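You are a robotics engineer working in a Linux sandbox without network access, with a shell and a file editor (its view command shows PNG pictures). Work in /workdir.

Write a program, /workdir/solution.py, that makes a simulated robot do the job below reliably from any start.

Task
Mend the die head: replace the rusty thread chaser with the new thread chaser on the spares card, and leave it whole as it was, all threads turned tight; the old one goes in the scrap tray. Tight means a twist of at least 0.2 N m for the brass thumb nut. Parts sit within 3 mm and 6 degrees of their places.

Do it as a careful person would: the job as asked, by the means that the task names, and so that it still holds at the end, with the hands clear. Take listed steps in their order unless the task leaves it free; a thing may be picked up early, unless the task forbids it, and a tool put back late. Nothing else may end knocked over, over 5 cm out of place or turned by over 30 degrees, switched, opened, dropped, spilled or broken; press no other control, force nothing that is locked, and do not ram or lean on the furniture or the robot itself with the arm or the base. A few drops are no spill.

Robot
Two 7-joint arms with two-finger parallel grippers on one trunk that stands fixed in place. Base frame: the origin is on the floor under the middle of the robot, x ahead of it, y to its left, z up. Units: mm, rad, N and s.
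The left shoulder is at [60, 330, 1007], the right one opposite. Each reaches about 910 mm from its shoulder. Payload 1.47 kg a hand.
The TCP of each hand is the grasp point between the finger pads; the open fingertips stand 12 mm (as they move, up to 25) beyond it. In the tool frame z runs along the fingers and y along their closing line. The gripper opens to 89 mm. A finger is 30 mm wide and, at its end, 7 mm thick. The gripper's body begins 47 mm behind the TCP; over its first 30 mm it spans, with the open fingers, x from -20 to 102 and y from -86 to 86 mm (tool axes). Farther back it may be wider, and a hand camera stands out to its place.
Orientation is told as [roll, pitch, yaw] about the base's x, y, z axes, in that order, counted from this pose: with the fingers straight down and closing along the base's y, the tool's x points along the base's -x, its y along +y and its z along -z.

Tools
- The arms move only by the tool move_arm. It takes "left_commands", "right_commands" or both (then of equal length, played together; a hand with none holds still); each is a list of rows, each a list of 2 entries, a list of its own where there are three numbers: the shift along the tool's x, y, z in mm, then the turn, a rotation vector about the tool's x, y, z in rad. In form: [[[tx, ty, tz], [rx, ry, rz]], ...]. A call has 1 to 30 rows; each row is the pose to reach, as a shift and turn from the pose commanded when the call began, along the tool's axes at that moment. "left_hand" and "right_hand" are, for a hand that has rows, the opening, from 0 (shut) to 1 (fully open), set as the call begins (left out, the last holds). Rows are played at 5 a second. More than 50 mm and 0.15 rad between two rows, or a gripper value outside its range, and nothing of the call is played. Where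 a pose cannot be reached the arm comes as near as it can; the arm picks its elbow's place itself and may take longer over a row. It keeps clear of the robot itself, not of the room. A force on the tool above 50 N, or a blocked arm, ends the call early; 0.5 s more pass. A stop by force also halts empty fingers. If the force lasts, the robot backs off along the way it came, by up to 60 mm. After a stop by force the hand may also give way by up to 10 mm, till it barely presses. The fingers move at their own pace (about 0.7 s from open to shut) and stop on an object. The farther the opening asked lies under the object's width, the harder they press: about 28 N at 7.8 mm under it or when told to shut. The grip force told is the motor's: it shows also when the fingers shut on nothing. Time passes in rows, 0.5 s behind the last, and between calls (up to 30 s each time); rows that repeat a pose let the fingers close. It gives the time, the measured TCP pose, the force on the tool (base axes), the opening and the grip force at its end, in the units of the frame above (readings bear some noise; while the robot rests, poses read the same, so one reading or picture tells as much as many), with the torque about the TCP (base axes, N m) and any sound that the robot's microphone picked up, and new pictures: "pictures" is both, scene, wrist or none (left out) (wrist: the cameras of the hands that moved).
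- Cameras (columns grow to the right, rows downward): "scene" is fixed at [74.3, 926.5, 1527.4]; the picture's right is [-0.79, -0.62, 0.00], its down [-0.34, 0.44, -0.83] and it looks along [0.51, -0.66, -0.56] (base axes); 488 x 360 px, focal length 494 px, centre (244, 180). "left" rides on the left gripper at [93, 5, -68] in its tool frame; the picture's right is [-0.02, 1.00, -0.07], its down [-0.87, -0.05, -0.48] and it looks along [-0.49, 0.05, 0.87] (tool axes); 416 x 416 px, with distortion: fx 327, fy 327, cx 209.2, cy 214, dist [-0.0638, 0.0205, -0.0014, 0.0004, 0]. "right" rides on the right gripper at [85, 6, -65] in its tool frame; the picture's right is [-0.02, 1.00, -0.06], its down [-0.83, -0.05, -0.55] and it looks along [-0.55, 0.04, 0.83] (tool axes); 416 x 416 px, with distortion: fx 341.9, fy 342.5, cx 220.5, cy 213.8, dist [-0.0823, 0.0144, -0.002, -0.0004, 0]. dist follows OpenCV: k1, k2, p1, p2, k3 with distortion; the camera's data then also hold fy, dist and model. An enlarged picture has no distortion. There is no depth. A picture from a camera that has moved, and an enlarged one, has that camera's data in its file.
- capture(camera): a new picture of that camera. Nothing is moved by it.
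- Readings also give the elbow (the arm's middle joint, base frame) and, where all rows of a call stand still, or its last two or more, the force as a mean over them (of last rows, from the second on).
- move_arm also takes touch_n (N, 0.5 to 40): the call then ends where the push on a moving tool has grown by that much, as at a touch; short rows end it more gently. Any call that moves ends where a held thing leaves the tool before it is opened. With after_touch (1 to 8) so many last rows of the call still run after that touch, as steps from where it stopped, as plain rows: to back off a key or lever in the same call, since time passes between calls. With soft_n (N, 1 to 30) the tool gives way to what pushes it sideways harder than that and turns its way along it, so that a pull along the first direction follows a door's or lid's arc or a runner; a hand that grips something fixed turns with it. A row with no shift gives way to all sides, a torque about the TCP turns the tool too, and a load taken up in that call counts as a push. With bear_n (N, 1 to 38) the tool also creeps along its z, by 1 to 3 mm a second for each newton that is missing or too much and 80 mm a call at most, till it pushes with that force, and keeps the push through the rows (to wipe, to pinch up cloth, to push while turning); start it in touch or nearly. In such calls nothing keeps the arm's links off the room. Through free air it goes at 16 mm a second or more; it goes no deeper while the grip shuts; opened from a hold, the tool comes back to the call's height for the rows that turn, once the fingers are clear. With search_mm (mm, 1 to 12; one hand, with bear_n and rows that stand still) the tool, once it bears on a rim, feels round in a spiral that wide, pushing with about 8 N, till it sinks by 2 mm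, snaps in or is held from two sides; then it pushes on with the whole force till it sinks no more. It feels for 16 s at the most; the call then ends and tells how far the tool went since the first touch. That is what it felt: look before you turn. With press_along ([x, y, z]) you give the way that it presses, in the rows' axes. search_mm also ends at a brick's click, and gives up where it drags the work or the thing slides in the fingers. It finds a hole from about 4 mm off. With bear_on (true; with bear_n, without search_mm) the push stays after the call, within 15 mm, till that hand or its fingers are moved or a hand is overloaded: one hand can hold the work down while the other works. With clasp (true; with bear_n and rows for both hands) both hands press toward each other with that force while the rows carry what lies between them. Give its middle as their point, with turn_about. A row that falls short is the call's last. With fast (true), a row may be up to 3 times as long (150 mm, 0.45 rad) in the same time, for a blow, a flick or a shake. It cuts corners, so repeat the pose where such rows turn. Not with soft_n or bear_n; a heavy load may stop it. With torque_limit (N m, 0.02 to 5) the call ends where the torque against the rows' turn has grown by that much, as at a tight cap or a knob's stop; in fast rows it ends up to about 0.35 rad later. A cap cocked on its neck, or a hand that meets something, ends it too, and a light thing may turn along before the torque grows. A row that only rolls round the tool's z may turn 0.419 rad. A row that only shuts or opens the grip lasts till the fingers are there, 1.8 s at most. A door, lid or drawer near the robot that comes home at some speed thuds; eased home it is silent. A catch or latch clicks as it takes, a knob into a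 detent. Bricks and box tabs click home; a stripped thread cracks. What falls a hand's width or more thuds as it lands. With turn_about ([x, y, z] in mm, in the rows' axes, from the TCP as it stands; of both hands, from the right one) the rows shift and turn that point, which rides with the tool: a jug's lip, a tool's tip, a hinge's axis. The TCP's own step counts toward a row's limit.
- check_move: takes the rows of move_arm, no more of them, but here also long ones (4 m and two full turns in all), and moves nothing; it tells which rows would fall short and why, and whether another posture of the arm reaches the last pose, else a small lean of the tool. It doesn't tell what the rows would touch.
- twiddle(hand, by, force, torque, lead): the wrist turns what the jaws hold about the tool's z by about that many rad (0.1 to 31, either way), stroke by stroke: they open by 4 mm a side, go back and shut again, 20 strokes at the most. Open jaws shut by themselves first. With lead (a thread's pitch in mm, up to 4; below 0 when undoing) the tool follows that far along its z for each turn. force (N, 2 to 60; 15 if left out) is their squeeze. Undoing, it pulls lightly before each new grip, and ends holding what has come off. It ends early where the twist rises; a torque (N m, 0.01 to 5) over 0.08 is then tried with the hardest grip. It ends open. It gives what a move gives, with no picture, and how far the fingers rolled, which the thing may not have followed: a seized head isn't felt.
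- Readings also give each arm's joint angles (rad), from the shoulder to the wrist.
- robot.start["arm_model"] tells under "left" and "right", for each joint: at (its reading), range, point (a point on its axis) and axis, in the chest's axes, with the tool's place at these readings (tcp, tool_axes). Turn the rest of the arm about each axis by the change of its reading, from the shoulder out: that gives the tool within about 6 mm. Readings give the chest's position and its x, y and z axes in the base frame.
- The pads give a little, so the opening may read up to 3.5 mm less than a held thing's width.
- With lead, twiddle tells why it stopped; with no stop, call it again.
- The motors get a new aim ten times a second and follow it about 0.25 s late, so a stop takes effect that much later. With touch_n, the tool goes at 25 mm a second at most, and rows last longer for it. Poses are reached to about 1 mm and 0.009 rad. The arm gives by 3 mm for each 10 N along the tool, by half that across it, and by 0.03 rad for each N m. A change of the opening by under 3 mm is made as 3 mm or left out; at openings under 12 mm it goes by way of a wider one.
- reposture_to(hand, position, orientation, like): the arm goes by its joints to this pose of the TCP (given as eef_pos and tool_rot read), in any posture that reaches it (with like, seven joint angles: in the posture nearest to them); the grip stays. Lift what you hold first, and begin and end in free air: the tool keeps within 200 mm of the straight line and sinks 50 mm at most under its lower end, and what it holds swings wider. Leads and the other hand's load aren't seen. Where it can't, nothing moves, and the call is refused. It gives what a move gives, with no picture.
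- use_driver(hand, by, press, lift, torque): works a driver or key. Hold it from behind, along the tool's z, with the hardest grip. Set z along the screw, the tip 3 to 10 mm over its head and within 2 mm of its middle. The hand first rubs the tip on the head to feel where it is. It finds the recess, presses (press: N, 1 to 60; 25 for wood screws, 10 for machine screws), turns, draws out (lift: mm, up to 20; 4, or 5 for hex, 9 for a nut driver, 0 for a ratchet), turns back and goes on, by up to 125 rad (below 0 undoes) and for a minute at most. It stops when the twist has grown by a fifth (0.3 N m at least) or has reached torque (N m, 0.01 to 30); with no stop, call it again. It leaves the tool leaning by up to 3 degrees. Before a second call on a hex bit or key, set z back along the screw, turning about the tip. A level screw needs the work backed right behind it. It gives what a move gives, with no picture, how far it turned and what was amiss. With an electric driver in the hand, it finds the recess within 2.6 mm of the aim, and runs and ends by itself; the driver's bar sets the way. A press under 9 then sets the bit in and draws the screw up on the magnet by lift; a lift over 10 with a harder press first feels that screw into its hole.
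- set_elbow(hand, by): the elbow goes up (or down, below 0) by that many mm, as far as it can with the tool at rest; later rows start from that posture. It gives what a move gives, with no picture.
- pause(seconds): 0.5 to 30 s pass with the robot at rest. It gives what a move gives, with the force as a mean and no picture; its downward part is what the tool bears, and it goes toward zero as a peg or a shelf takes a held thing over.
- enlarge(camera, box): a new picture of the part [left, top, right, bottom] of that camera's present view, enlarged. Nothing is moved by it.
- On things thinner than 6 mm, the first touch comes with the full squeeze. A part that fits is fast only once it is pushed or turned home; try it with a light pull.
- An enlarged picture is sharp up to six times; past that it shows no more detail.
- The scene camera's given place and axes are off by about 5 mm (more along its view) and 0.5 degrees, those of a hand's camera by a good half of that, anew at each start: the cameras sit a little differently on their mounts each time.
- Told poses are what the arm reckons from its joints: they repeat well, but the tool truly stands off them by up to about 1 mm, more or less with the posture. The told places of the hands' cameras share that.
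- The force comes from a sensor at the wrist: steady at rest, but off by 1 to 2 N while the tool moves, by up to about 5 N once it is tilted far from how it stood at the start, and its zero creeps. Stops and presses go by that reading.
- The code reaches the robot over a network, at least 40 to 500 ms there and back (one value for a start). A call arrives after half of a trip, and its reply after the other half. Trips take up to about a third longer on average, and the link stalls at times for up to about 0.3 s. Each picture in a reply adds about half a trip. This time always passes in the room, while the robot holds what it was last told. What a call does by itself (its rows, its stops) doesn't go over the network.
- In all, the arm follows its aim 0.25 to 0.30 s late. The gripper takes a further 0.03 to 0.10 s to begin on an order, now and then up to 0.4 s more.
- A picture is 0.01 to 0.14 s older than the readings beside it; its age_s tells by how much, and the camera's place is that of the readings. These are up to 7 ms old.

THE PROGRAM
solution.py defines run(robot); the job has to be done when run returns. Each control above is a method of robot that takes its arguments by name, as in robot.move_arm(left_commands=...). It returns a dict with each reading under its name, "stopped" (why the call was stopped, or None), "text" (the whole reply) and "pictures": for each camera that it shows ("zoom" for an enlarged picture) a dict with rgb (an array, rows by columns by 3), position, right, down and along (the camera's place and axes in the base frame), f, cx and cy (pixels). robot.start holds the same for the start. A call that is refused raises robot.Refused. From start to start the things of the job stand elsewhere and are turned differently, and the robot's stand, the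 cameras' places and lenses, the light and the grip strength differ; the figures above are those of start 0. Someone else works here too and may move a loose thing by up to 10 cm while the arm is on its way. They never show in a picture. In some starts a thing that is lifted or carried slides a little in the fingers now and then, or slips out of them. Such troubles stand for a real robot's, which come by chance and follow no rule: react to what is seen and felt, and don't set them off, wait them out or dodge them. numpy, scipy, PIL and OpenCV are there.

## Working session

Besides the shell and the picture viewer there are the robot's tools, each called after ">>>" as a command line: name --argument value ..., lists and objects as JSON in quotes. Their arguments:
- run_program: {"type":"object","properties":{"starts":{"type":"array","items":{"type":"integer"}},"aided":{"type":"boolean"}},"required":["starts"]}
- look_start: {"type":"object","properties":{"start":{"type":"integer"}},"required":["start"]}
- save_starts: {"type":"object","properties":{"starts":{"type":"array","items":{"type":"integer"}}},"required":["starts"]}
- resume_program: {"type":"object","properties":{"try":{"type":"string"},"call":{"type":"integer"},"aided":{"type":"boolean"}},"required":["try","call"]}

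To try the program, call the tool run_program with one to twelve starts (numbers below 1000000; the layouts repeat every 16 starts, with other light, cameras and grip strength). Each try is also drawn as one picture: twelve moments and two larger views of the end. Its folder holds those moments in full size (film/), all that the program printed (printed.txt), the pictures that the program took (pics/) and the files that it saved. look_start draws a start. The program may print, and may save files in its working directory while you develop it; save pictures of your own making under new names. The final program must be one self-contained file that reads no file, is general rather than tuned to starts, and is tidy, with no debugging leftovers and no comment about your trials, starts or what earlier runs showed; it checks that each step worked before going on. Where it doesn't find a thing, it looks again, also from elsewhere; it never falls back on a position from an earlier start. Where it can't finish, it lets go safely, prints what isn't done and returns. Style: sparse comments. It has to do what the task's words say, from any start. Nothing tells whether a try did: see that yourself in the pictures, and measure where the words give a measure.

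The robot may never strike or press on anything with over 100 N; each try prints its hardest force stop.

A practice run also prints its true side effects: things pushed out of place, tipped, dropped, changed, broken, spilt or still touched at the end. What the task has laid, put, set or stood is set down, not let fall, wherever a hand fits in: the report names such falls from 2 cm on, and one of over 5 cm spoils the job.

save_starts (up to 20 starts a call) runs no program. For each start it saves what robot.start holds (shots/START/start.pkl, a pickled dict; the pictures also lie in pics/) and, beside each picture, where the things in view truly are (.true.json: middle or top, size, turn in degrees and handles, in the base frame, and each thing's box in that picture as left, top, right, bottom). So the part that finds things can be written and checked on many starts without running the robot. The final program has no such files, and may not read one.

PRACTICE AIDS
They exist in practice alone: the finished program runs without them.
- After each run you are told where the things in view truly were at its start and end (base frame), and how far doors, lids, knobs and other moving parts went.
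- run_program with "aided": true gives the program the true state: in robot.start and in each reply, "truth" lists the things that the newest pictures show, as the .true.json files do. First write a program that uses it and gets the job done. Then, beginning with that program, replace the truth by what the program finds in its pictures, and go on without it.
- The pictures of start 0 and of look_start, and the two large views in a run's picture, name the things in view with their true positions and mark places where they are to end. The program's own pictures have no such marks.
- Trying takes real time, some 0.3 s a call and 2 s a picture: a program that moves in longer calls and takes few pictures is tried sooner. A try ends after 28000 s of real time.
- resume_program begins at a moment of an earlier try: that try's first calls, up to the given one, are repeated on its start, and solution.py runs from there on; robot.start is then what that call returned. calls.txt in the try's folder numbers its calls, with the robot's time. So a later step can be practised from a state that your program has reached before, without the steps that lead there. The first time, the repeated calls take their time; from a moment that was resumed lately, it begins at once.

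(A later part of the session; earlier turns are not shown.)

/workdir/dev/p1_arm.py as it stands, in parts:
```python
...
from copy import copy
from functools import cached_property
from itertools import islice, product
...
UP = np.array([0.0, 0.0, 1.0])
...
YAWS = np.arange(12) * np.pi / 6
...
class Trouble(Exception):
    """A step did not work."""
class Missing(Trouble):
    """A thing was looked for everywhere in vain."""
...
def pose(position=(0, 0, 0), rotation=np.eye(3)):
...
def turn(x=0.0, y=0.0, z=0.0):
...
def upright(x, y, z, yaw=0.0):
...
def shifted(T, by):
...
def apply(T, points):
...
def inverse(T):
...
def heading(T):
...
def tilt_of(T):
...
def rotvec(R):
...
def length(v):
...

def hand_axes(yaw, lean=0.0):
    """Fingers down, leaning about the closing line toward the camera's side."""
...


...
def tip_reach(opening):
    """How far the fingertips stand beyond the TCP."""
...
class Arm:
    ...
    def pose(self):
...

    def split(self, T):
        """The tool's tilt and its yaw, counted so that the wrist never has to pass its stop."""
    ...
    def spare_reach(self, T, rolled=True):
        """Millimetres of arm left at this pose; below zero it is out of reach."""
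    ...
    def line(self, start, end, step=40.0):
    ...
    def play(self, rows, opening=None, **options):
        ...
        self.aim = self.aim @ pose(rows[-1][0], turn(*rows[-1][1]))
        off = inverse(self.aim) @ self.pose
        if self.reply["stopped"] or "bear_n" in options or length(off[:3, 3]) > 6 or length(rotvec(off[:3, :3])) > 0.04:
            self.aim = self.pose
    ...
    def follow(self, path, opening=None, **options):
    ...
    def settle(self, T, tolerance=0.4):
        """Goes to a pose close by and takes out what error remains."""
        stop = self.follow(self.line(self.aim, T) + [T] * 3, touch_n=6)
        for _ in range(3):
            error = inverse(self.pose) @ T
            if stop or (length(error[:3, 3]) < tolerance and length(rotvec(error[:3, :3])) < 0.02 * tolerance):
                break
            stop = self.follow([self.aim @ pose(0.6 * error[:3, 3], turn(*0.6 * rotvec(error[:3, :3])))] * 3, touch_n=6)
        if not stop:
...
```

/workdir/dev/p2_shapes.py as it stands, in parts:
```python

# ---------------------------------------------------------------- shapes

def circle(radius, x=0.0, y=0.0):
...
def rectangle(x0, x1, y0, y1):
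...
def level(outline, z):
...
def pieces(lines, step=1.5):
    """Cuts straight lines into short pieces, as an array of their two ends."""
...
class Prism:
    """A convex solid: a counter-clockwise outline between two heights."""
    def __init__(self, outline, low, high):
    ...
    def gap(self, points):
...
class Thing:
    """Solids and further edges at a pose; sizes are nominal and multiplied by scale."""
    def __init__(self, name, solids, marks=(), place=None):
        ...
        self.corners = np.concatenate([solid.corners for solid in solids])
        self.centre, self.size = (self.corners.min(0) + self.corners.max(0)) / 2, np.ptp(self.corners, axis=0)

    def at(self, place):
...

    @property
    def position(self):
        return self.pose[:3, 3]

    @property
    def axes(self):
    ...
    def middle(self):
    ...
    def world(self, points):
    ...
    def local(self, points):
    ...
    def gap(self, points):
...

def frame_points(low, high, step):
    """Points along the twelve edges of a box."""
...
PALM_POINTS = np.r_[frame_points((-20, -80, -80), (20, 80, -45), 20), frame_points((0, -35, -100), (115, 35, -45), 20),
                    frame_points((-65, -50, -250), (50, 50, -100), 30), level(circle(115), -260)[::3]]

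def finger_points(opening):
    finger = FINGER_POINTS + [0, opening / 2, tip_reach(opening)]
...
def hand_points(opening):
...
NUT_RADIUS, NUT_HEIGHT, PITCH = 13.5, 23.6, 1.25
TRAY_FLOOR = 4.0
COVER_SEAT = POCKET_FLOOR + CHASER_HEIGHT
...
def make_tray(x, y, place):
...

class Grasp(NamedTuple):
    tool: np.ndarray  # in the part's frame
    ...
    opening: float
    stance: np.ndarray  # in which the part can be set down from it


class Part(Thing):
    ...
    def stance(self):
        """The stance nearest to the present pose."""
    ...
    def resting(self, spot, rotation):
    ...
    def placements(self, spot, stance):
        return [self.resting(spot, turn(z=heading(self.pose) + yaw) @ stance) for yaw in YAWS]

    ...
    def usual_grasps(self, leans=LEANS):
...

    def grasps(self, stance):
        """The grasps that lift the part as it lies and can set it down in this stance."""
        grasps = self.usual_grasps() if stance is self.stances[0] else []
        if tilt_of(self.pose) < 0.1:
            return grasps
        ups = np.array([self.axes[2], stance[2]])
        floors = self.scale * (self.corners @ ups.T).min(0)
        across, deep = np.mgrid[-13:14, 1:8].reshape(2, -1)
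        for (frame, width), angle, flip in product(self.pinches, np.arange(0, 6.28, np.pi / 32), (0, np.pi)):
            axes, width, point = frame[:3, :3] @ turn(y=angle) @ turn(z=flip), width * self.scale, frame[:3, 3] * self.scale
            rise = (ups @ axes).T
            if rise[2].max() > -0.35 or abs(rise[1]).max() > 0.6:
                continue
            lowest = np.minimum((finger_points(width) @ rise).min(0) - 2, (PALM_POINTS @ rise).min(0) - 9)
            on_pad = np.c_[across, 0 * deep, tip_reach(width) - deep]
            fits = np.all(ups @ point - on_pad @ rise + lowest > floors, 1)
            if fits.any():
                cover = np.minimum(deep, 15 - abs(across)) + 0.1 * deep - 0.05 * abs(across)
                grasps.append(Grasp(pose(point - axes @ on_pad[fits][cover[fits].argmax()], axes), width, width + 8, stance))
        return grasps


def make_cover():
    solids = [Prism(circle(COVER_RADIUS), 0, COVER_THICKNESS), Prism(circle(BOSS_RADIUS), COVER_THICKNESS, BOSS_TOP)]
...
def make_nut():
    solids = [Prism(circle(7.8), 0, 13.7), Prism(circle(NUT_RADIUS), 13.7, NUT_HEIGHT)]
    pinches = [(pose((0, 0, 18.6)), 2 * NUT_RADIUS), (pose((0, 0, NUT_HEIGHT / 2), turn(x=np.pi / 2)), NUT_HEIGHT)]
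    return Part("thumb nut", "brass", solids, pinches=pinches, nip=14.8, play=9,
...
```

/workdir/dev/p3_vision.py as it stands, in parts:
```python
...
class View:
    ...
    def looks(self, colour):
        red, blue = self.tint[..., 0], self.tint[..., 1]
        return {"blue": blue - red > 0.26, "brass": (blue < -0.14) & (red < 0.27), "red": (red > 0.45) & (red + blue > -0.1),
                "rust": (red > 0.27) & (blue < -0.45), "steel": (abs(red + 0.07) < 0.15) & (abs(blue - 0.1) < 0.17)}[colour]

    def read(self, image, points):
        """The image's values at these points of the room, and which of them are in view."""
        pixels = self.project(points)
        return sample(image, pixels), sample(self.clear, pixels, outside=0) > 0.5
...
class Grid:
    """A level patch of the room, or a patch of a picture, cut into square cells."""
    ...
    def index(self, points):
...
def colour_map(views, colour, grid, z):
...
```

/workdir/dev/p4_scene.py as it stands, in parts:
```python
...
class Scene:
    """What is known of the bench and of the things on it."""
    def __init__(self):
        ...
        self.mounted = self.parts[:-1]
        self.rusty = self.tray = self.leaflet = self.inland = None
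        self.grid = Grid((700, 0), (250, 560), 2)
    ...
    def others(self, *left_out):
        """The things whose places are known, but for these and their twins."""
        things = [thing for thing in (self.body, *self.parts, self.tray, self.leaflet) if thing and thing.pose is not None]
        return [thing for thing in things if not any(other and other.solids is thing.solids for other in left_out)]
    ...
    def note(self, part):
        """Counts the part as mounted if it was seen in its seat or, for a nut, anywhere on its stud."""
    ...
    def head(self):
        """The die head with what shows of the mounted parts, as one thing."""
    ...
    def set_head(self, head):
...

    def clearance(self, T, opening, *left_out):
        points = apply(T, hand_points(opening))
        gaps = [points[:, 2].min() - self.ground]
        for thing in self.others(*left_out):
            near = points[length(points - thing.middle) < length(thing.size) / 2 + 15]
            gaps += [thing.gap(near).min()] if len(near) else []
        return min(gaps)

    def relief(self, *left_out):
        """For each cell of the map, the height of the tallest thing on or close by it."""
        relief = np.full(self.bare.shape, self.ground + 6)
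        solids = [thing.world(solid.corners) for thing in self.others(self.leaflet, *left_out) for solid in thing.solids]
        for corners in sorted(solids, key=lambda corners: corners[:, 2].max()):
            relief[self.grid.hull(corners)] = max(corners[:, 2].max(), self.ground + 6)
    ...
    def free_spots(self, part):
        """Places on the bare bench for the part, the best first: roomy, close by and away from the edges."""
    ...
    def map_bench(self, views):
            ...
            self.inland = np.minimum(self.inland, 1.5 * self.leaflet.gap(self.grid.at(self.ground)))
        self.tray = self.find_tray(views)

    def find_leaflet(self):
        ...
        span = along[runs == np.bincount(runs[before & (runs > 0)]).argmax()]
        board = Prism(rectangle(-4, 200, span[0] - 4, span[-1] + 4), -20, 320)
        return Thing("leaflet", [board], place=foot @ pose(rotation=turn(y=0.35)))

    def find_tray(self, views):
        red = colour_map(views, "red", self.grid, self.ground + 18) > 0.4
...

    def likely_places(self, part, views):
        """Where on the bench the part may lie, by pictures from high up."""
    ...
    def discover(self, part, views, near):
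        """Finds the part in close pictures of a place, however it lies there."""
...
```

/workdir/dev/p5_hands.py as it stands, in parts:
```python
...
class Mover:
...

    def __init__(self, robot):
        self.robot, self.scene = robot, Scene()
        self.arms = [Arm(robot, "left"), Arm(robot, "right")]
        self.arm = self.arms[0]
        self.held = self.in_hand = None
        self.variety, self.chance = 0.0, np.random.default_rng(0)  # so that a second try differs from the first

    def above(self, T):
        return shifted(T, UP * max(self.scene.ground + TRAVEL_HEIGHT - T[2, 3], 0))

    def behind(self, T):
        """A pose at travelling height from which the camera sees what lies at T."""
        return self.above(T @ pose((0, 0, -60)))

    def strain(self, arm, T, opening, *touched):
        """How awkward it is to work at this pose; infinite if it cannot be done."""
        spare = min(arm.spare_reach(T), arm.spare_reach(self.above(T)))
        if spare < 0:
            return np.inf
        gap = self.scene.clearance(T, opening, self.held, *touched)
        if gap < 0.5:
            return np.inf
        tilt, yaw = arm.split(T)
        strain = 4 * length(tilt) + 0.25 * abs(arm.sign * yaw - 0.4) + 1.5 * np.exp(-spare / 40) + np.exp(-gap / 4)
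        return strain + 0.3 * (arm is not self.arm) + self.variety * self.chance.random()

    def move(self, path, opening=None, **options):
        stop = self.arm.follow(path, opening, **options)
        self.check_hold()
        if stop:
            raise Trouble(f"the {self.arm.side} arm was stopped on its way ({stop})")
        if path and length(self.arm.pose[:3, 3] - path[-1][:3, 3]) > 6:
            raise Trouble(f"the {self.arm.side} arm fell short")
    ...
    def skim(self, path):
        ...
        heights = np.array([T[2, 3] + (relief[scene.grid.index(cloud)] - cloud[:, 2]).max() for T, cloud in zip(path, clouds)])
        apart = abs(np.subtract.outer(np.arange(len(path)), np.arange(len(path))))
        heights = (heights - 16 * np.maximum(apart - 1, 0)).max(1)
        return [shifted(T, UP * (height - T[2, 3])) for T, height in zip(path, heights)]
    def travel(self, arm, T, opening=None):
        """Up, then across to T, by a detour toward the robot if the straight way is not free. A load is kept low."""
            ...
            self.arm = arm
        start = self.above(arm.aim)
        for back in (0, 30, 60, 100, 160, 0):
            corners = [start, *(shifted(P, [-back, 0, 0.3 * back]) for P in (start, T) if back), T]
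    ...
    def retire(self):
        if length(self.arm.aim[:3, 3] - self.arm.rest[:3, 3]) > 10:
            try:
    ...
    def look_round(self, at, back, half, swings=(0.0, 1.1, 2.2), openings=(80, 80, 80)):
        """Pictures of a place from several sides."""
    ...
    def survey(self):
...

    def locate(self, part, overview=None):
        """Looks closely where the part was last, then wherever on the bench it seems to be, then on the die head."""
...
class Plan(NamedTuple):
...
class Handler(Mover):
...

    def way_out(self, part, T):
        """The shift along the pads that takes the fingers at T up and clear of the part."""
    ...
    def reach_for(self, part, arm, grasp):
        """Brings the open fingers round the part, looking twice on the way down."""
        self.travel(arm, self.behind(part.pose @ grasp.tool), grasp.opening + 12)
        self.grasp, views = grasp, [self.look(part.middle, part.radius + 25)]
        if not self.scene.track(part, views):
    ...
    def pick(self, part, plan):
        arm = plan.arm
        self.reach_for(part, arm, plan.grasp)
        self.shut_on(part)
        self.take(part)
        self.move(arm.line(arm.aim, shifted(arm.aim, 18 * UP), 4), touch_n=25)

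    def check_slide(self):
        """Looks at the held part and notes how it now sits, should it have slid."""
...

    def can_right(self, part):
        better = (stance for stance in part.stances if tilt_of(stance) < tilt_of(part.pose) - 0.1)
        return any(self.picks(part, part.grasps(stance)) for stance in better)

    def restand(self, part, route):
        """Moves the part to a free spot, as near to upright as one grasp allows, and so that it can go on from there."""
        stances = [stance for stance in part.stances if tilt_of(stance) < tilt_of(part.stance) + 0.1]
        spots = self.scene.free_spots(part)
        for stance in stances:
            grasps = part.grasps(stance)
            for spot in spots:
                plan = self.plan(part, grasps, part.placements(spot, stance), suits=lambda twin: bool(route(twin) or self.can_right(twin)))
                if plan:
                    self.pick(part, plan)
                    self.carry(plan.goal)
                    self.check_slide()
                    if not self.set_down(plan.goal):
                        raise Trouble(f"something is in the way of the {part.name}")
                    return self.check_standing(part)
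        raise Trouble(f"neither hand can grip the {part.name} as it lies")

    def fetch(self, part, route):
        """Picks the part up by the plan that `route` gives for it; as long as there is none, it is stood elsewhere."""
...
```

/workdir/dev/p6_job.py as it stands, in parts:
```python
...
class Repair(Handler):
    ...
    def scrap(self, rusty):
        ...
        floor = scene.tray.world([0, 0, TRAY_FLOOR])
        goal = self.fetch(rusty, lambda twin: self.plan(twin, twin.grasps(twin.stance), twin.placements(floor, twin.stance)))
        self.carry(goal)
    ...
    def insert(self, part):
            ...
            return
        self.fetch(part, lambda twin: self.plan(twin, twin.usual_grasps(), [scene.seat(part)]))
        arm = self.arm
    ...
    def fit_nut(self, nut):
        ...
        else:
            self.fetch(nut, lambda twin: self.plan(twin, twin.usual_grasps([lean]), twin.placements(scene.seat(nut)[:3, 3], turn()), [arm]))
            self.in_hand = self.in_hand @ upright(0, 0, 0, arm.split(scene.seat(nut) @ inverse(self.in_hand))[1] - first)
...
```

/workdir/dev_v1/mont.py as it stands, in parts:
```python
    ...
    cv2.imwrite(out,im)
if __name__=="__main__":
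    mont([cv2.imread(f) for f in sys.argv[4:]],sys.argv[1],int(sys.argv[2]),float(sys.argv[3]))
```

View /workdir/pics/m.png

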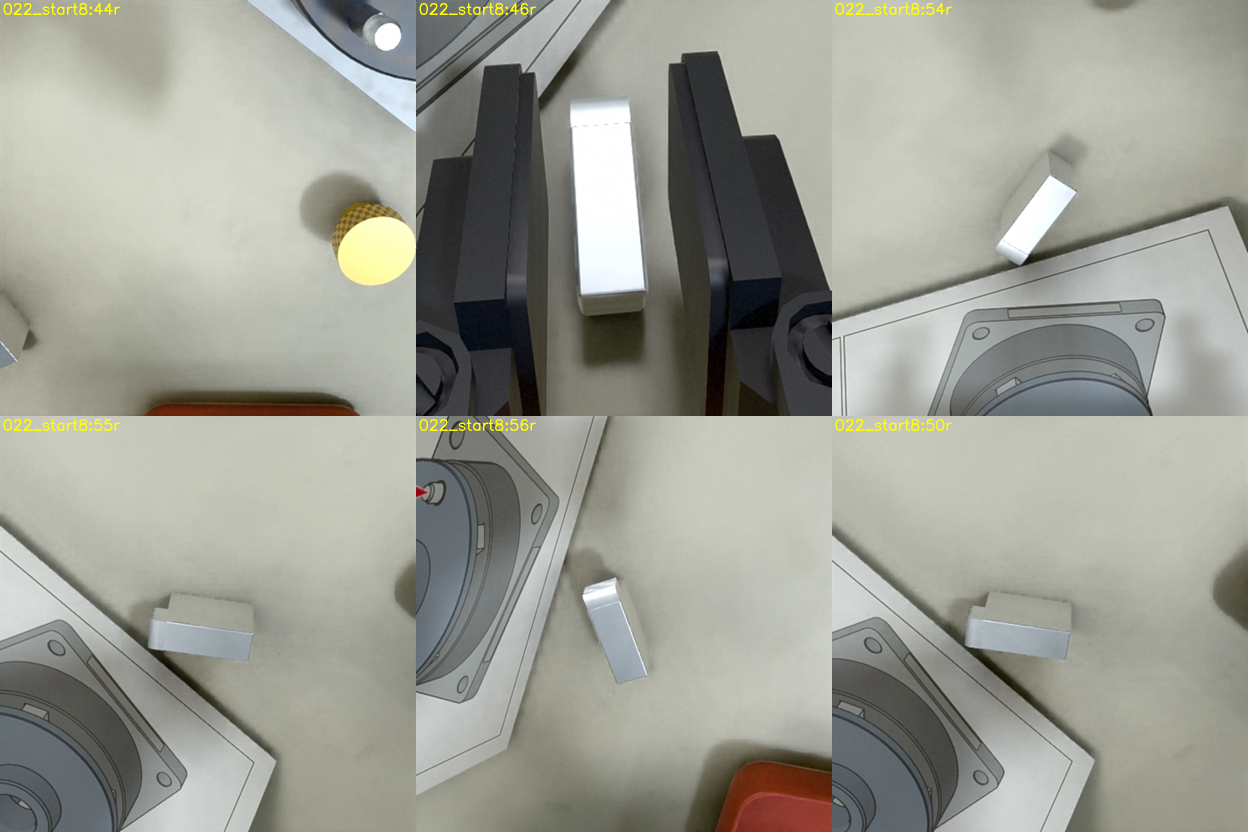

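```bash
cd /workdir/dev; export OMP_NUM_THREADS=1; cat data.py | head -40; cat > t_a.py <<'E'
from lib import *
ims=[]
for k in range(16):
    d,arms,V,s=ready(k)
    c=truth(d,'spares card')[0]; P=np.array([*c['centre'][:2],c['foot_top_z'][1]])
    if k==0: print(c,[v.tag for v in V],[t['name'] for t in d['things']])
    vs=[v for v in V if v.T[2,3]>960 and v.read(v.tint,P[None])[1][0]]
    pts=P+Grid((0,0),15,3).at(0)
    print(k,P,c.get('size'),round(c['yaw']),[np.median(v.read(v.tint,pts)[0].reshape(-1,4),0)[:3] for v in vs[:3]])
    if vs:
        g=Grid(P,70,0.7); v=vs[0]; ims.append(v.read(v.rgb,g.at(P[2]))[0].astype(np.uint8)[::-1,::-1,::-1].copy())
mont(ims,'/workdir/pics/m.png',8,0.75)
E
python3 t_a.py
```

```text
import pickle,glob
def load(k):
    d=pickle.load(open(glob.glob(f'/workdir/runs/01[67]_start{k}/data.pkl')[0],'rb')); d['start']=pickle.load(open(f'/workdir/shots/{k}/start.pkl','rb')); return d
{'name': 'spares card', 'centre': [578.0, -103.0, 741.0], 'size': [60.0, 72.0, 6.0], 'yaw': -126.0, 'tilt': 0, 'foot_top_z': [738.0, 744.0]} ['survey', 'survey', 'survey', 'survey', 'survey', 'survey', 'head', 'head', 'head', 'chaser', 'chaser'] ['die head body', 'thread chaser', 'thread chaser', 'die head cover', 'brass thumb nut', 'brass thumb nut', 'scrap tray', 'spares card', 'thread chaser', 'leaflet', 'rusty thread chaser', 'thread chaser']
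0 [ 578. -103.  744.] [60.0, 72.0, 6.0] -126 [array([ 0.21, -0.26, -0.11], dtype=float32), array([ 0.22, -0.27, -0.17], dtype=float32), array([ 0.21, -0.27, -0.18], dtype=float32)]
1 [ 609. -146.  750.] [60.0, 72.0, 6.0] -99 [array([ 0.2 , -0.24, -0.04], dtype=float32), array([ 0.2 , -0.24, -0.04], dtype=float32), array([ 0.2 , -0.24, -0.06], dtype=float32)]
2 [646. -58. 749.] [60.0, 72.0, 6.0] -86 [array([ 0.28, -0.27, -0.41], dtype=float32), array([ 0.25, -0.2 , -0.24], dtype=float32), array([ 0.27, -0.25, -0.4 ], dtype=float32)]
3 [696. -75. 755.] [60.0, 72.0, 6.0] -49 [array([ 0.21, -0.46, -0.49], dtype=float32)]
4 [ 624. -125.  749.] [60.0, 72.0, 6.0] -101 [array([ 0.17, -0.22, -0.1 ], dtype=float32), array([ 0.18, -0.23, -0.11], dtype=float32), array([ 0.17, -0.22, -0.09], dtype=float32)]
5 [ 627. -214.  752.] [60.0, 72.0, 6.0] -98 [array([ 0.2 , -0.24, -0.22], dtype=float32), array([ 0.2 , -0.25, -0.21], dtype=float32), array([ 0.2 , -0.24, -0.23], dtype=float32)]
6 [ 661. -309.  745.] [60.0, 72.0, 6.0] -53 [array([ 0.26, -0.25, -0.22], dtype=float32), array([ 0.28, -0.35, -0.43], dtype=float32)]
7 [ 673. -163.  743.] [60.0, 72.0, 6.0] -75 [array([ 0.24, -0.2 , -0.1 ], dtype=float32), array([ 0.24, -0.2 , -0.07], dtype=float32), array([ 0.25, -0.25, -0.2 ], dtype=float32)]
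8 [643. -91. 736.] [60.0, 72.0, 6.0] -95 [array([ 0.24, -0.28, -0.11], dtype=float32), array([ 0.25, -0.28, -0.16], dtype=float32), array([ 0.25, -0.31, -0.23], dtype=float32)]
9 [ 616. -165.  753.] [60.0, 72.0, 6.0] -69 [array([ 0.17, -0.38, -0.03], dtype=float32), array([ 0.17, -0.38, -0.03], dtype=float32), array([ 0.17, -0.38, -0.05], dtype=float32)]
10 [ 622. -258.  744.] [60.0, 72.0, 6.0] -39 [array([ 0.24, -0.09, -0.39], dtype=float32), array([ 0.24, -0.11, -0.44], dtype=float32)]
11 [ 692. -143.  739.] [60.0, 72.0, 6.0] -111 [array([ 0.21, -0.25, -0.21], dtype=float32), array([ 0.21, -0.25, -0.21], dtype=float32), array([ 0.21, -0.25, -0.21], dtype=float32)]
12 [ 619. -159.  736.] [60.0, 72.0, 6.0] -95 [array([ 0.23, -0.28, -0.09], dtype=float32), array([ 0.24, -0.29, -0.12], dtype=float32), array([ 0.24, -0.29, -0.12], dtype=float32)]
13 [ 710. -263.  747.] [60.0, 72.0, 6.0] -106 [array([ 0.16, -0.19, -0.2 ], dtype=float32), array([ 0.19, -0.28, -0.46], dtype=float32)]
14 [ 635. -341.  743.] [60.0, 72.0, 6.0] -42 [array([ 0.15, -0.35, -0.23], dtype=float32), array([ 0.15, -0.35, -0.18], dtype=float32)]
15 [665. -92. 737.] [60.0, 72.0, 6.0] -44 [array([ 0.22, -0.27, -0.43], dtype=float32), array([ 0.19, -0.21, -0.21], dtype=float32), array([ 0.19, -0.22, -0.26], dtype=float32)]
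```

View /workdir/pics/m.png

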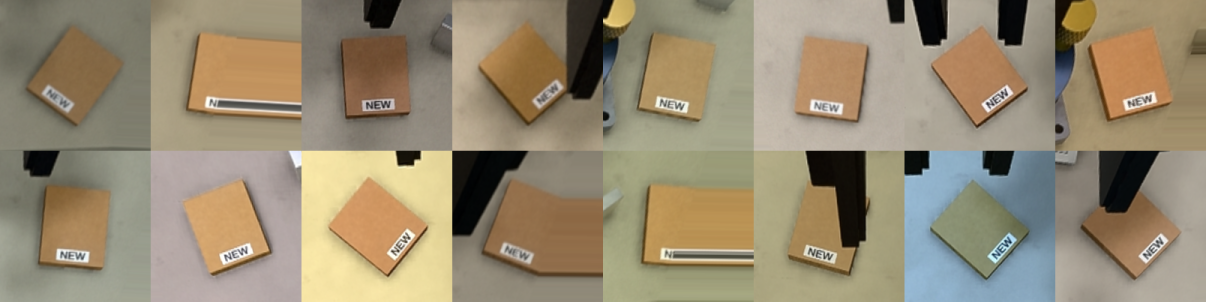

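```bash
cd /workdir/dev; export OMP_NUM_THREADS=1; cp -r /workdir/dev /workdir/dev_v2; cat > e1.py <<'E'
from ed import *
# grasps
sub('p2_shapes.py','''    stance: np.ndarray  # in which the part can be set down from it
''','''    stance: np.ndarray  # in which the part can be set down from it
    hold: float = 7.0  # how far the pads reach past the point that they pinch
''')
sub('p2_shapes.py','''self.resting(spot, turn(z=heading(self.pose) + yaw) @ stance)''','''self.resting(spot, turn(z=heading(self.pose) + yaw) @ stance)''')
between('p2_shapes.py','    def grasps(self, stance):','def make_cover','''    def grasps(self, stance):
        """The grasps that lift the part as it lies and can set it down in this stance."""
        yield from self.usual_grasps() if stance is self.stances[0] else []
        across, deep = np.mgrid[-13:14, 1:8].reshape(2, -1)
        holds = np.minimum(deep, 15 - abs(across)) + 0.1 * deep - 0.05 * abs(across) - 1
        zones = [side & reach for side in (across < -8, abs(across) <= 8, across > 8) for reach in (deep < 4, deep >= 4)]
        spins = YAWS if self.is_round and abs(self.axes[2, 2]) > 0.9 else [0]
        for (frame, width), spin, angle, flip in product(self.pinches, spins, np.arange(0, 6.28, np.pi / 20), (0, np.pi)):
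            axes, width, point = turn(z=spin) @ frame[:3, :3] @ turn(y=angle) @ turn(z=flip), width * self.scale, frame[:3, 3] * self.scale
            ups = np.array([self.axes[2], stance[2] @ turn(z=-spin)])
            rise = (ups @ axes).T
            if rise[2].max() > -0.35 or abs(rise[1]).max() > 0.6:
                continue
            lowest = np.minimum((finger_points(width) @ rise).min(0) - 2, (PALM_POINTS @ rise).min(0) - 9)
            on_pad = np.c_[across, 0 * deep, tip_reach(width) - deep]
            fits = np.all(ups @ point - on_pad @ rise + lowest > self.scale * (self.corners @ ups.T).min(0), 1)
            for best in (np.where(fits & zone, holds, -1).argmax() for zone in zones if np.any(fits & zone)):
                tool = pose(point - axes @ on_pad[best], axes)
                if self.gap(apply(self.pose @ tool, finger_points(width + 2))).min() > 0.5:
                    yield Grasp(tool, width, width + 8, stance @ turn(z=-spin), holds[best])


''')
sub('p2_shapes.py','''    pinches = [(pose((0, 0, 18.6)), 2 * NUT_RADIUS), (pose((0, 0, NUT_HEIGHT / 2), turn(x=np.pi / 2)), NUT_HEIGHT)]''',
'''    pinches = [(pose((0, 0, 18.6)), 2 * NUT_RADIUS), (pose((0, 0, 5)), 15.6),
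               (pose((0, 0, NUT_HEIGHT / 2), turn(x=np.pi / 2)), NUT_HEIGHT)]''')
# card
sub('p3_vision.py','''        return {"blue": blue - red > 0.26, "brass": (blue < -0.14) & (red < 0.27), "red": (red > 0.45) & (red + blue > -0.1),
                "rust": (red > 0.27) & (blue < -0.45), "steel": (abs(red + 0.07) < 0.15) & (abs(blue - 0.1) < 0.17)}[colour]''',
'''        return {"blue": blue - red > 0.26,
                "brass": (blue < -0.14) & (red < 0.27),
                "red": (red > 0.45) & (red + blue > -0.1),
                "rust": (red > 0.27) & (blue < -0.45),
                "steel": (abs(red + 0.07) < 0.15) & (abs(blue - 0.1) < 0.17),
                "tan": (abs(red - 0.24) < 0.15) & (blue < -0.03)}[colour]''')
sub('p4_scene.py','self.rusty = self.tray = self.leaflet = self.inland = None','self.rusty = self.tray = self.card = self.leaflet = self.inland = None')
sub('p4_scene.py','(self.body, *self.parts, self.tray, self.leaflet)','(self.body, *self.parts, self.tray, self.card, self.leaflet)')
sub('p4_scene.py','''        self.tray = self.find_tray(views)
''','''        self.tray = self.find_flat(views, "red", 18, 65, make_tray)
        self.card = self.find_flat(views, "tan", CARD_THICKNESS, 40, make_card)
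''')
between('p4_scene.py','    def find_tray(self, views):','    def likely_places','''    def find_flat(self, views, colour, height, least, make):
        """The oblong thing that makes the largest patch of this colour, if it is at least so wide."""
        region = ndimage.binary_closing(colour_map(views, colour, self.grid, self.ground + height) > 0.4, iterations=3)
        patches, count = ndimage.label(ndimage.binary_opening(ndimage.binary_fill_holes(region) & ~self.bare, iterations=5))
        if not count:
            return None
        cells = self.grid.points[patches == np.bincount(patches[patches > 0]).argmax()]
        centre, (x, y), angle = cv2.minAreaRect(np.float32(cells))
        return make(x / 2, y / 2, upright(*centre, self.ground, np.radians(angle))) if min(x, y) > least else None

''')
sub('p2_shapes.py','TRAY_FLOOR = 4.0','TRAY_FLOOR, CARD_THICKNESS = 4.0, 6.0')
sub('p2_shapes.py','''class Grasp(NamedTuple):''','''def make_card(x, y, place):
    return Thing("spares card", [Prism(rectangle(-x, x, -y, y), 0, CARD_THICKNESS)], place=place)


class Grasp(NamedTuple):''')
E
python3 e1.py; cat t_map.py; cat > t_a.py <<'E'
from lib import *
for k in range(16):
    d,arms,V,s=ready(k)
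    sc=Scene(); b=truth(d,'die head body')[0]; h=sc.head(); h.pose=tpose(b); h.scale=s; sc.set_head(h)
    sc.map_bench([v for v in V if v.tag=='survey'])
    out=[]
    for t,n in((sc.card,'spares card'),(sc.tray,'scrap tray')):
        c=truth(d,n)[0]
        out+= [None] if t is None else [t.position[:2]-c['centre'][:2],t.size[:2].round(),c['size'][:2],round((np.degrees(heading(t.pose))-c['yaw']+45)%90-45)]
    l=truth(d,'leaflet')[0]
    print(k,*out, 'leaf',sc.leaflet.local(np.array(l['centre'])).round(1),l['size'],l['tilt'],round(np.degrees(heading(sc.leaflet.pose))),l['yaw'])
E
python3 t_a.py
```

```text
from lib import *
ims=[]
for k in range(16):
    d,arms,V,s=ready(k); S=V[:6]; sc=Scene(); h=sc.closed_head(); h.pose=tpose(truth(d,'die head body')[0]); h.scale=s; sc.set_head(h)
    sc.map_bench(S); sc.find_leaflet(); ok=sc.find_tray(S); g=sc.grid
    im=np.zeros(sc.bare.shape+(3,),np.uint8); im[sc.bare]=(90,200,90)
    im[(sc.leaflet.gap(g.at(sc.ground))<0)]+=np.uint8([100,0,0]); im[(sc.tray.gap(g.at(sc.ground+5))<0)]+=np.uint8([0,0,120])
    sc.spare.pose=tpose(truth(d,'thread chaser',True)[0])
    for p in sc.nuts+[sc.cover]:
        x=next(sc.free_spots(p,sc.body.position)); r=sc.room(p)[g.index(x)]; p.pose=upright(*x,sc.ground); sc.mounted.remove(p)
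        i,j=g.index(x); cv2.circle(im,(int(j),int(i)),int(p.radius/2),(255,255,255),1)
    t=truth(d,'scrap tray')[0]
    print(k,sc.tray.position[:2]-t['centre'][:2],sc.tray.solids[0].outline[2]*2,t['size'],round(r))
    ims.append(im[::-1,::-1])
mont(ims,'/workdir/pics/m.png',4,0.9)
0 [-0.92  0.44] [62. 75.] [60.0, 72.0] -1 [-0.16 -1.28] [105. 122.] [117.0, 95.0] 0 leaf [ 51.5  14.  157.2] [411.0, 188.0, 259.0] 0 1 -89.0
1 [-0.32 -1.37] [64. 76.] [60.0, 72.0] 0 [-1.73 -1.87] [128. 112.] [118.0, 100.0] 0 leaf [ 52.2 -32.1 162.8] [429.0, 197.0, 271.0] 0 2 -88.0
2 [-1.19  0.32] [77. 63.] [60.0, 72.0] 1 [1.53 0.01] [127. 102.] [117.0, 98.0] 0 leaf [ 54.6 -27.7 172.2] [453.0, 208.0, 286.0] 0 5 -85.0
3 [ 0. -0.] [75. 66.] [60.0, 72.0] 4 [-2.06  0.24] [109. 120.] [117.0, 97.0] 0 leaf [ 50.2 -54.9 159.9] [421.0, 193.0, 266.0] 0 2 -88.0
4 [-0.08 -0.38] [62. 76.] [60.0, 72.0] 0 [-1.5 -1.5] [113. 123.] [119.0, 98.0] -1 leaf [ 50.4 135.4 150.4] [394.0, 181.0, 249.0] 0 -10 -100.0
5 [-3.04 -0.28] [64. 75.] [60.0, 72.0] 0 [ 1.46 -0.31] [128. 104.] [118.0, 95.0] 0 leaf [ 51.1  43.  154.9] [407.0, 187.0, 257.0] 0 -1 -90.0
6 [-1.48  1.64] [76. 66.] [60.0, 72.0] 0 [-1.8  0.4] [123. 106.] [113.0, 93.0] 0 leaf [ 58.  -36.4 173.4] [454.0, 208.0, 287.0] 0 -3 -92.0
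7 [-1.16  0.22] [78. 65.] [60.0, 72.0] 0 [1.2  2.25] [120. 101.] [116.0, 93.0] 0 leaf [ 52.  -13.6 162.7] [428.0, 196.0, 270.0] 0 4 -86.0
8 [-0.06  0.26] [63. 77.] [60.0, 72.0] 0 [-0.28  1.08] [109. 119.] [115.0, 99.0] 0 leaf [ 54.   12.5 168.7] [441.0, 202.0, 278.0] 0 9 -81.0
9 [-1.56  0.86] [75. 64.] [60.0, 72.0] 0 [-2.02  0.45] [136. 103.] [119.0, 97.0] -1 leaf [ 52.1 -59.8 154.2] [403.0, 185.0, 255.0] 0 0 -90.0
10 [-1.41 -0.49] [75. 64.] [60.0, 72.0] -1 [ 0. -1.] [106. 117.] [113.0, 95.0] 0 leaf [ 51.7 -32.4 155.1] [406.0, 186.0, 256.0] 0 -12 -102.0
11 [-2.68 -1.3 ] [63. 77.] [60.0, 72.0] 0 [-1.27 -1.72] [125. 101.] [118.0, 93.0] 0 leaf [ 52.   26.  154.2] [402.0, 184.0, 254.0] 0 -4 -93.0
12 [-1.16  0.2 ] [63. 77.] [60.0, 72.0] 0 [ 0.12 -0.53] [103. 125.] [120.0, 93.0] 0 leaf [ 48.6  30.5 152.9] [400.0, 184.0, 253.0] 0 -2 -93.0
13 [-2.49  1.28] [62. 77.] [60.0, 72.0] 0 [-0.43 -1.18] [123. 104.] [117.0, 93.0] -1 leaf [ 55.3   7.  172.4] [452.0, 207.0, 286.0] 0 -4 -94.0
14 [-3.  1.] [71. 62.] [60.0, 72.0] -3 [-2.35  0.64] [115. 108.] [111.0, 96.0] -1 leaf [ 52.    2.4 151. ] [392.0, 180.0, 248.0] 0 -5 -95.0
15 [-2.5  0.5] [75. 62.] [60.0, 72.0] -1 [-0.8  -2.35] [126. 104.] [120.0, 97.0] 0 leaf [ 52.4  46.7 159.7] [417.0, 191.0, 264.0] 0 -7 -97.0
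```

```bash
cd /workdir/runs/022_start8; grep -n -E ' 51[0-9]\.' calls.txt | cut -c1-400; ls film pics | head -30; cd /workdir/dev; python3 - <<'E'
from lib import *
v=recorded('022_start8',46); sc=v.scene
sc.spare.pose=upright(732.4,253.7,730.7,np.radians(136.4))
T=shifted(v.tool,[0,0,-19.6]); print(T)
for name,P in (('f',finger_points(19.4)),('p',PALM_POINTS)):
    W=apply(T,P); print(name,W[:,2].min(),sc.spare.gap(W).min(), make_tray(57,50,upright(603,322,730.5,0)).gap(W).min())
print(truth(load(8),'scrap tray'))
E
```

```text
257:257 512.2 s move_arm
258:258 512.5 s enlarge
259:259 514.4 s move_arm
260:260 516.3 s move_arm
261:261 517.7 s move_arm
262:262 519.8 s move_arm
film:
00_0s.png
01_28s.png
02_71s.png
03_114s.png
04_143s.png
05_184s.png
06_230s.png
07_291s.png
08_364s.png
09_509s.png
10_631s.png
11_770s.png

pics:
000_left.json
000_left.png
000_right.json
000_right.png
000_scene.json
000_scene.png
006_zoom.json
006_zoom.png
008_zoom.json
008_zoom.png
012_zoom.json
012_zoom.png
014_zoom.json
014_zoom.png
017_zoom.json
[[  0.34  -0.7    0.63 720.63]
 [ -0.33  -0.72  -0.61 264.64]
 [  0.88   0.    -0.47 764.26]
 [  0.     0.     0.     1.  ]]
f 740.5638206051312 3.8189340716358 29.106121001382917
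p 754.2519259358816 41.11116476617282 7.647093375940983
[{'name': 'scrap tray', 'centre': [603.0, 322.0, 743.0], 'size': [115.0, 99.0, 24.0], 'yaw': -74.0, 'tilt': 0, 'foot_top_z': [730.0, 755.0]}]
```

```bash
cd /workdir/dev; export OMP_NUM_THREADS=1; cat > e1.py <<'E'
from ed import *
between('p2_shapes.py','def frame_points','def finger_points','''def frame_points(boxes, step):
    """Points along the edges of boxes, each given by two opposite corners."""
    lines = []
    for low, high in boxes:
        corners = np.array(list(product(*zip(low, high))), float)
        lines += [(a, b) for a, b in product(corners, corners) if np.sum(a != b) == 1 and np.sum(b - a) > 0]
    return np.unique(pieces(lines, step).reshape(-1, 3), axis=0)


FINGER_BOXES = np.array([[(-14, 0, -40), (14, 7, -1)], [(-7, 7, -45), (7, 14, -10)], [(-11, 14, -65), (11, 23, -39)]])
PALM_BOXES = np.array([[(-20, -80, -80), (20, 80, -45)], [(0, -35, -100), (115, 35, -45)], [(-70, -50, -250), (50, 50, -100)]])
FINGER_POINTS = frame_points(FINGER_BOXES, 6)
PALM_POINTS = np.r_[frame_points(PALM_BOXES, 30), level(circle(115), -260)[::3]]


''')
between('p4_scene.py','    def clearance','    def relief','''    def clearance(self, T, opening, *left_out):
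        """The least gap between the hand at T and the bench or the things on it."""
        points, back = apply(T, hand_points(opening)), inverse(T)
        gaps = [points[:, 2].min() - self.ground]
        for thing in self.others(*left_out):
            if thing.heights.max() > self.ground + gaps[0] - 15:
                near = points[length(points - thing.middle) < length(thing.size) / 2 + 15]
                rims = apply(back @ thing.pose, thing.rims * thing.scale)[:, None]
                gaps += [thing.gap(near).min()] if len(near) else []
                gaps += [np.maximum(PALM_BOXES[:, 0] - rims, rims - PALM_BOXES[:, 1]).max(-1).min()]
        return min(gaps)

''')
sub('p2_shapes.py','''        self.centre, self.size =''','''        self.rims = np.concatenate([solid.rims[::6, 0] for solid in solids])
        self.centre, self.size =''')
sub('p4_scene.py','turn(y=0.35)','turn(y=0.55)')
sub('p4_scene.py','rectangle(-4, 200,','rectangle(-1, 200,')
# moving
sub('p5_hands.py','''        if path and length(self.arm.pose[:3, 3] - path[-1][:3, 3]) > 6:''','''        if path and apart(self.arm.pose, path[-1], 6, 0.08) > 1:''')
sub('p1_arm.py','''def hand_axes(''','''def apart(A, B, way, angle):
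    """How much two poses differ, as a multiple of this way or this angle."""
    off = inverse(A) @ B
    return max(length(off[:3, 3]) / way, length(rotvec(off[:3, :3])) / angle)


def hand_axes(''')
sub('p1_arm.py','''        off = inverse(self.aim) @ self.pose
        if self.reply["stopped"] or "bear_n" in options or length(off[:3, 3]) > 6 or length(rotvec(off[:3, :3])) > 0.04:''','''        if self.reply["stopped"] or "bear_n" in options or apart(self.aim, self.pose, 6, 0.04) > 1:''')
sub('p1_arm.py','''            error = inverse(self.pose) @ T
            if stop or (length(error[:3, 3]) < tolerance and length(rotvec(error[:3, :3])) < 0.02 * tolerance):
                break
''','''            if stop or apart(self.pose, T, 1, 0.02) < tolerance:
                break
            error = inverse(self.pose) @ T
''')
sub('p1_arm.py','''        stop = self.follow(self.line(self.aim, T) + [T] * 3, touch_n=6)''','''        stop = self.follow(self.line(self.aim, T, 3.5) + [T] * 3, touch_n=5)''')
sub('p1_arm.py','''])))] * 3, touch_n=6)''','''])))] * 3, touch_n=5)''')
sub('p5_hands.py','''        apart = abs(np.subtract.outer(np.arange(len(path)), np.arange(len(path))))
        heights = (heights - 16 * np.maximum(apart - 1, 0)).max(1)''','''        steps = abs(np.subtract.outer(np.arange(len(path)), np.arange(len(path))))
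        heights = (heights - 16 * np.maximum(steps - 1, 0)).max(1)''')
sub('p5_hands.py','''        start = self.above(arm.aim)
''','''        if arm.at_rest:  # straight ahead first: close to the shoulder, a turn of the hand may flip the arm's posture
            self.move(arm.line(arm.aim, shifted(arm.rest, [150, 0, 0])))
        start = self.above(arm.aim)
''')
sub('p5_hands.py','''        if length(self.arm.aim[:3, 3] - self.arm.rest[:3, 3]) > 10:''','''        if not self.arm.at_rest:''')
sub('p1_arm.py','''    def split(self, T):''','''    @property
    def at_rest(self):
        return apart(self.aim, self.rest, 10, 0.1) < 1

    def split(self, T):''')
between('p5_hands.py','    def locate(self','# ------','''    def spot(self, part, place, swings):
        """Whether close pictures show the part near this place; if it lies off their middle, new ones are taken."""
        scene, before = self.scene, part.pose
        for _ in range(3):
            at = np.r_[place[:2], (scene.relief(part)[scene.grid.index(place)] + scene.ground) / 2 + 10]
            views = self.look_round(at, 125, part.radius + 48, swings)
            if len(views) < 2 or not scene.discover(part, views, at):
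                break
            if length(part.middle[:2] - at[:2]) < 30:
                return True
            place = part.middle
        part.pose = before
        return False

    def locate(self, part, overview=None):
        """Looks closely where the part was last, then wherever on the bench it seems to be, then on the die head."""
        scene = self.scene

        def places(overview):
            if part.pose is not None:
                yield part.middle
            yield from scene.likely_places(part, overview or self.survey())
            if part.pose is not None:
                yield scene.body.position

        for swings, overview in (((0.0, 1.1, 2.2), overview), ((2.6, 1.6, 0.5), None)):
            if any(self.spot(part, place, swings) for place in places(overview)):
                return scene.note(part)
        raise Missing(f"the {part.name} was not found")


''')
between('p5_hands.py','    def __init__(self, robot):\n        super().__init__(robot)','    def way_out','''    def __init__(self, robot):
        super().__init__(robot)
        self.grasp = None
        self.in_vain = []  # tool poses at which a grasp has failed

    def picks(self, part, grasps, arms=None):
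        """The grasps that can be made where the part lies, as (strain, arm, grasp)."""
        for grasp in grasps:
            T = part.pose @ grasp.tool
            risk = 4 * np.exp(-grasp.hold / 2) + sum(2 / (1 + apart(T, tried, 8, 0.25) ** 2) for tried in self.in_vain)
            for arm in arms or self.arms:
                strain = self.strain(arm, T, grasp.opening, part)
                if np.isfinite(strain):
                    yield strain + risk, arm, grasp

    def plan(self, part, grasps, goals, arms=None, suits=lambda twin: True):
        """The easiest way to take the part to one of the poses that `goals` gives for a stance, or None."""
        least, best, suited = np.inf, None, {}
        for picking, arm, grasp in sorted(self.picks(part, grasps, arms), key=lambda option: option[0]):
            if picking + 0.5 > least:
                break
            options = [(picking + self.strain(arm, goal @ grasp.tool, grasp.opening, part, most=least - picking), goal) for goal in goals(grasp.stance)]
            for strain, goal in sorted(options, key=lambda option: option[0]):
                key = goal[:3, 2:].round(2).tobytes() if part.is_round else goal.tobytes()
                if strain < least and key not in suited:
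                    suited[key] = suits(part.at(goal))
                if strain < least and suited[key]:
                    least, best = strain, Plan(arm, grasp, goal)
        return best

''')
between('p5_hands.py','    def strain(self','    def move(self','''    def strain(self, arm, T, opening, *touched, most=np.inf):
        """How awkward it is to work at this pose; infinite if it cannot be done, or not with less than `most`."""
        tilt, yaw = arm.split(T)
        spare = min(arm.spare_reach(T), arm.spare_reach(self.above(T)))
        strain = 4 * length(tilt) + 0.25 * abs(arm.sign * yaw - 0.4) + 1.5 * np.exp(-spare / 40) + 0.3 * (arm is not self.arm)
        gap = self.scene.clearance(T, opening, self.held, *touched) if spare > 0 and strain < most else 0
        return strain + np.exp(-gap / 4) + self.variety * self.chance.random() if gap > 0.5 else np.inf

''')
sub('p5_hands.py','''        self.travel(arm, self.behind(part.pose @ grasp.tool), grasp.opening + 12)
''','''        self.in_vain.append(part.pose @ grasp.tool)
        self.travel(arm, self.behind(part.pose @ grasp.tool), grasp.opening + 12)
''') if 0 else None
sub('p5_hands.py','''        arm = plan.arm
        self.reach_for(part, arm, plan.grasp)
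''','''        arm = plan.arm
        self.in_vain.append(part.pose @ plan.grasp.tool)
        self.reach_for(part, arm, plan.grasp)
''')
sub('p5_hands.py','''18 * UP), 4), touch_n=25)
''','''18 * UP), 4), touch_n=25)
        self.in_vain.pop()
''')
between('p5_hands.py','    def can_right','    def fetch','''    def can_right(self, part):
        better = (stance for stance in part.stances if tilt_of(stance) < tilt_of(part.pose) - 0.1)
        return any(any(self.picks(part, (grasp for grasp in part.grasps(stance) if grasp.hold > 2))) for stance in better)

    def restand(self, part, route):
        """Moves the part to a free spot, as near to upright as one grasp allows, and so that it can go on from there."""
        stances = [stance for stance in part.stances if tilt_of(stance) < tilt_of(part.stance) + 0.1]
        spots = self.scene.free_spots(part)[:4]
        for least, stance in product((2, 0), stances):
            grasps = [grasp for grasp in part.grasps(stance) if grasp.hold > least]
            for spot in spots:
                plan = self.plan(part, grasps, partial(part.placements, spot), suits=lambda twin: bool(route(twin) or self.can_right(twin)))
                if plan:
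                    self.pick(part, plan)
                    self.carry(plan.goal)
                    self.check_slide()
                    if not self.set_down(plan.goal):
                        raise Trouble(f"something is in the way of the {part.name}")
                    return self.check_standing(part)
        raise Trouble(f"neither hand can grip the {part.name} as it lies")

''')
sub('p1_arm.py','from functools import cached_property','from functools import cached_property, partial')
sub('p6_job.py','twin.placements(floor, twin.stance)','partial(twin.placements, floor)')
sub('p6_job.py','twin.usual_grasps(), [scene.seat(part)])','twin.usual_grasps(), lambda stance: [scene.seat(part)])')
sub('p6_job.py','twin.placements(scene.seat(nut)[:3, 3], turn())','partial(twin.placements, scene.seat(nut)[:3, 3])')
E
python3 e1.py; cat > t_plan.py <<'E'
from lib import *
import pickle,time
class R: pass
def setup(k):
    d,arms,V,s=ready(k); R.start=d['start']; j=Repair(R); sc=j.scene
    h=sc.head(); h.pose=tpose(truth(d,'die head body')[0]); h.scale=s; sc.set_head(h)
    sc.map_bench([v for v in V if v.tag=='survey']); sc.spare.pose=tpose(truth(d,'thread chaser',True)[0])
    return j,sc
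class Done(Exception): pass
if __name__=='__main__':
  rng=np.random.default_rng(int(sys.argv[1]))
  for k in map(int,sys.argv[3:]):
    j,sc=setup(k)
    for n in range(int(sys.argv[2])):
        part=[sc.nuts[0],sc.spare][n%2]; old=part.pose
        while True:
            st=rng.integers(len(part.stances)); spot=np.r_[sc.body.position[:2]+rng.uniform(-130,130,2),sc.ground]
            part.pose=part.resting(spot,turn(z=rng.uniform(0,6.28))@part.stances[st])
            g=min(t.gap(part.world(part.rims)).min() for t in sc.others(part))
            if 0<g and sc.inland[sc.grid.index(spot)]>10 and (g<4 or n%4<2): break
        steps=[]; t0=time.time(); first=part.pose
        def pick(p,plan):
            a=plan.arm; steps.append(f"{a.side[0]} w{plan.grasp.width:.0f} h{plan.grasp.hold:.1f} t{length(a.split(p.pose@plan.grasp.tool)[0]):.1f}>{length(a.split(plan.goal@plan.grasp.tool)[0]):.1f} ->{tilt_of(plan.goal):.1f}"); p.pose=plan.goal; raise Done
        j.pick=pick
        if part is sc.spare:
            seat=sc.seat(sc.chasers[0]); keep=[(t,t.pose) for t in (sc.cover,*sc.nuts,sc.chasers[0])]
            for t,_ in keep: t.pose=None
            route=lambda twin:j.plan(twin,twin.usual_grasps(),lambda s:[seat])
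        else: route=sc.is_aside; keep=[]
        for _ in range(4):
            if route(part): break
            try: j.restand(part,route)
            except Done: pass
            except Trouble: steps.append('FAIL'); break
        print(k,part.name[-6:],'st',st,(first[:2,3]).round(),'gap',round(g),steps,f'{time.time()-t0:.0f}s',flush=True)
        part.pose=old
        for t,P in keep: t.pose=P
E
timeout 550 python3 t_plan.py 0 8 0 3 7 8
```

```text
0 mb nut st 3 [615. -32.] gap 35 ['l w16 h2.1 t0.5>1.1 ->1.6', 'r w27 h5.2 t1.1>0.5 ->0.0'] 2sTraceback (most recent call last):
  File "/workdir/dev/t_plan.py", line 32, in <module>
    try: j.restand(part,route)
         ~~~~~~~~~^^^^^^^^^^^^
  File "/workdir/dev/p5_hands.py", line 358, in restand
    spots = self.scene.free_spots(part)[:4]
            ~~~~~~~~~~~~~~~~~~~~~^^^^^^
  File "/workdir/dev/p4_scene.py", line 129, in free_spots
    for spot in self.free_spots(self.cover)[:1]:
                ~~~~~~~~~~~~~~~^^^^^^^^^^^^
  File "/workdir/dev/p4_scene.py", line 131, in free_spots
    way = length(points - part.position[:2]) + length(points - self.body.position[:2])
                          ^^^^^^^^^^^^^
  File "/workdir/dev/p2_shapes.py", line 85, in position
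    return self.pose[:3, 3]
           ~~~~~~~~~^^^^^^^
TypeError: 'NoneType' object is not subscriptable
```

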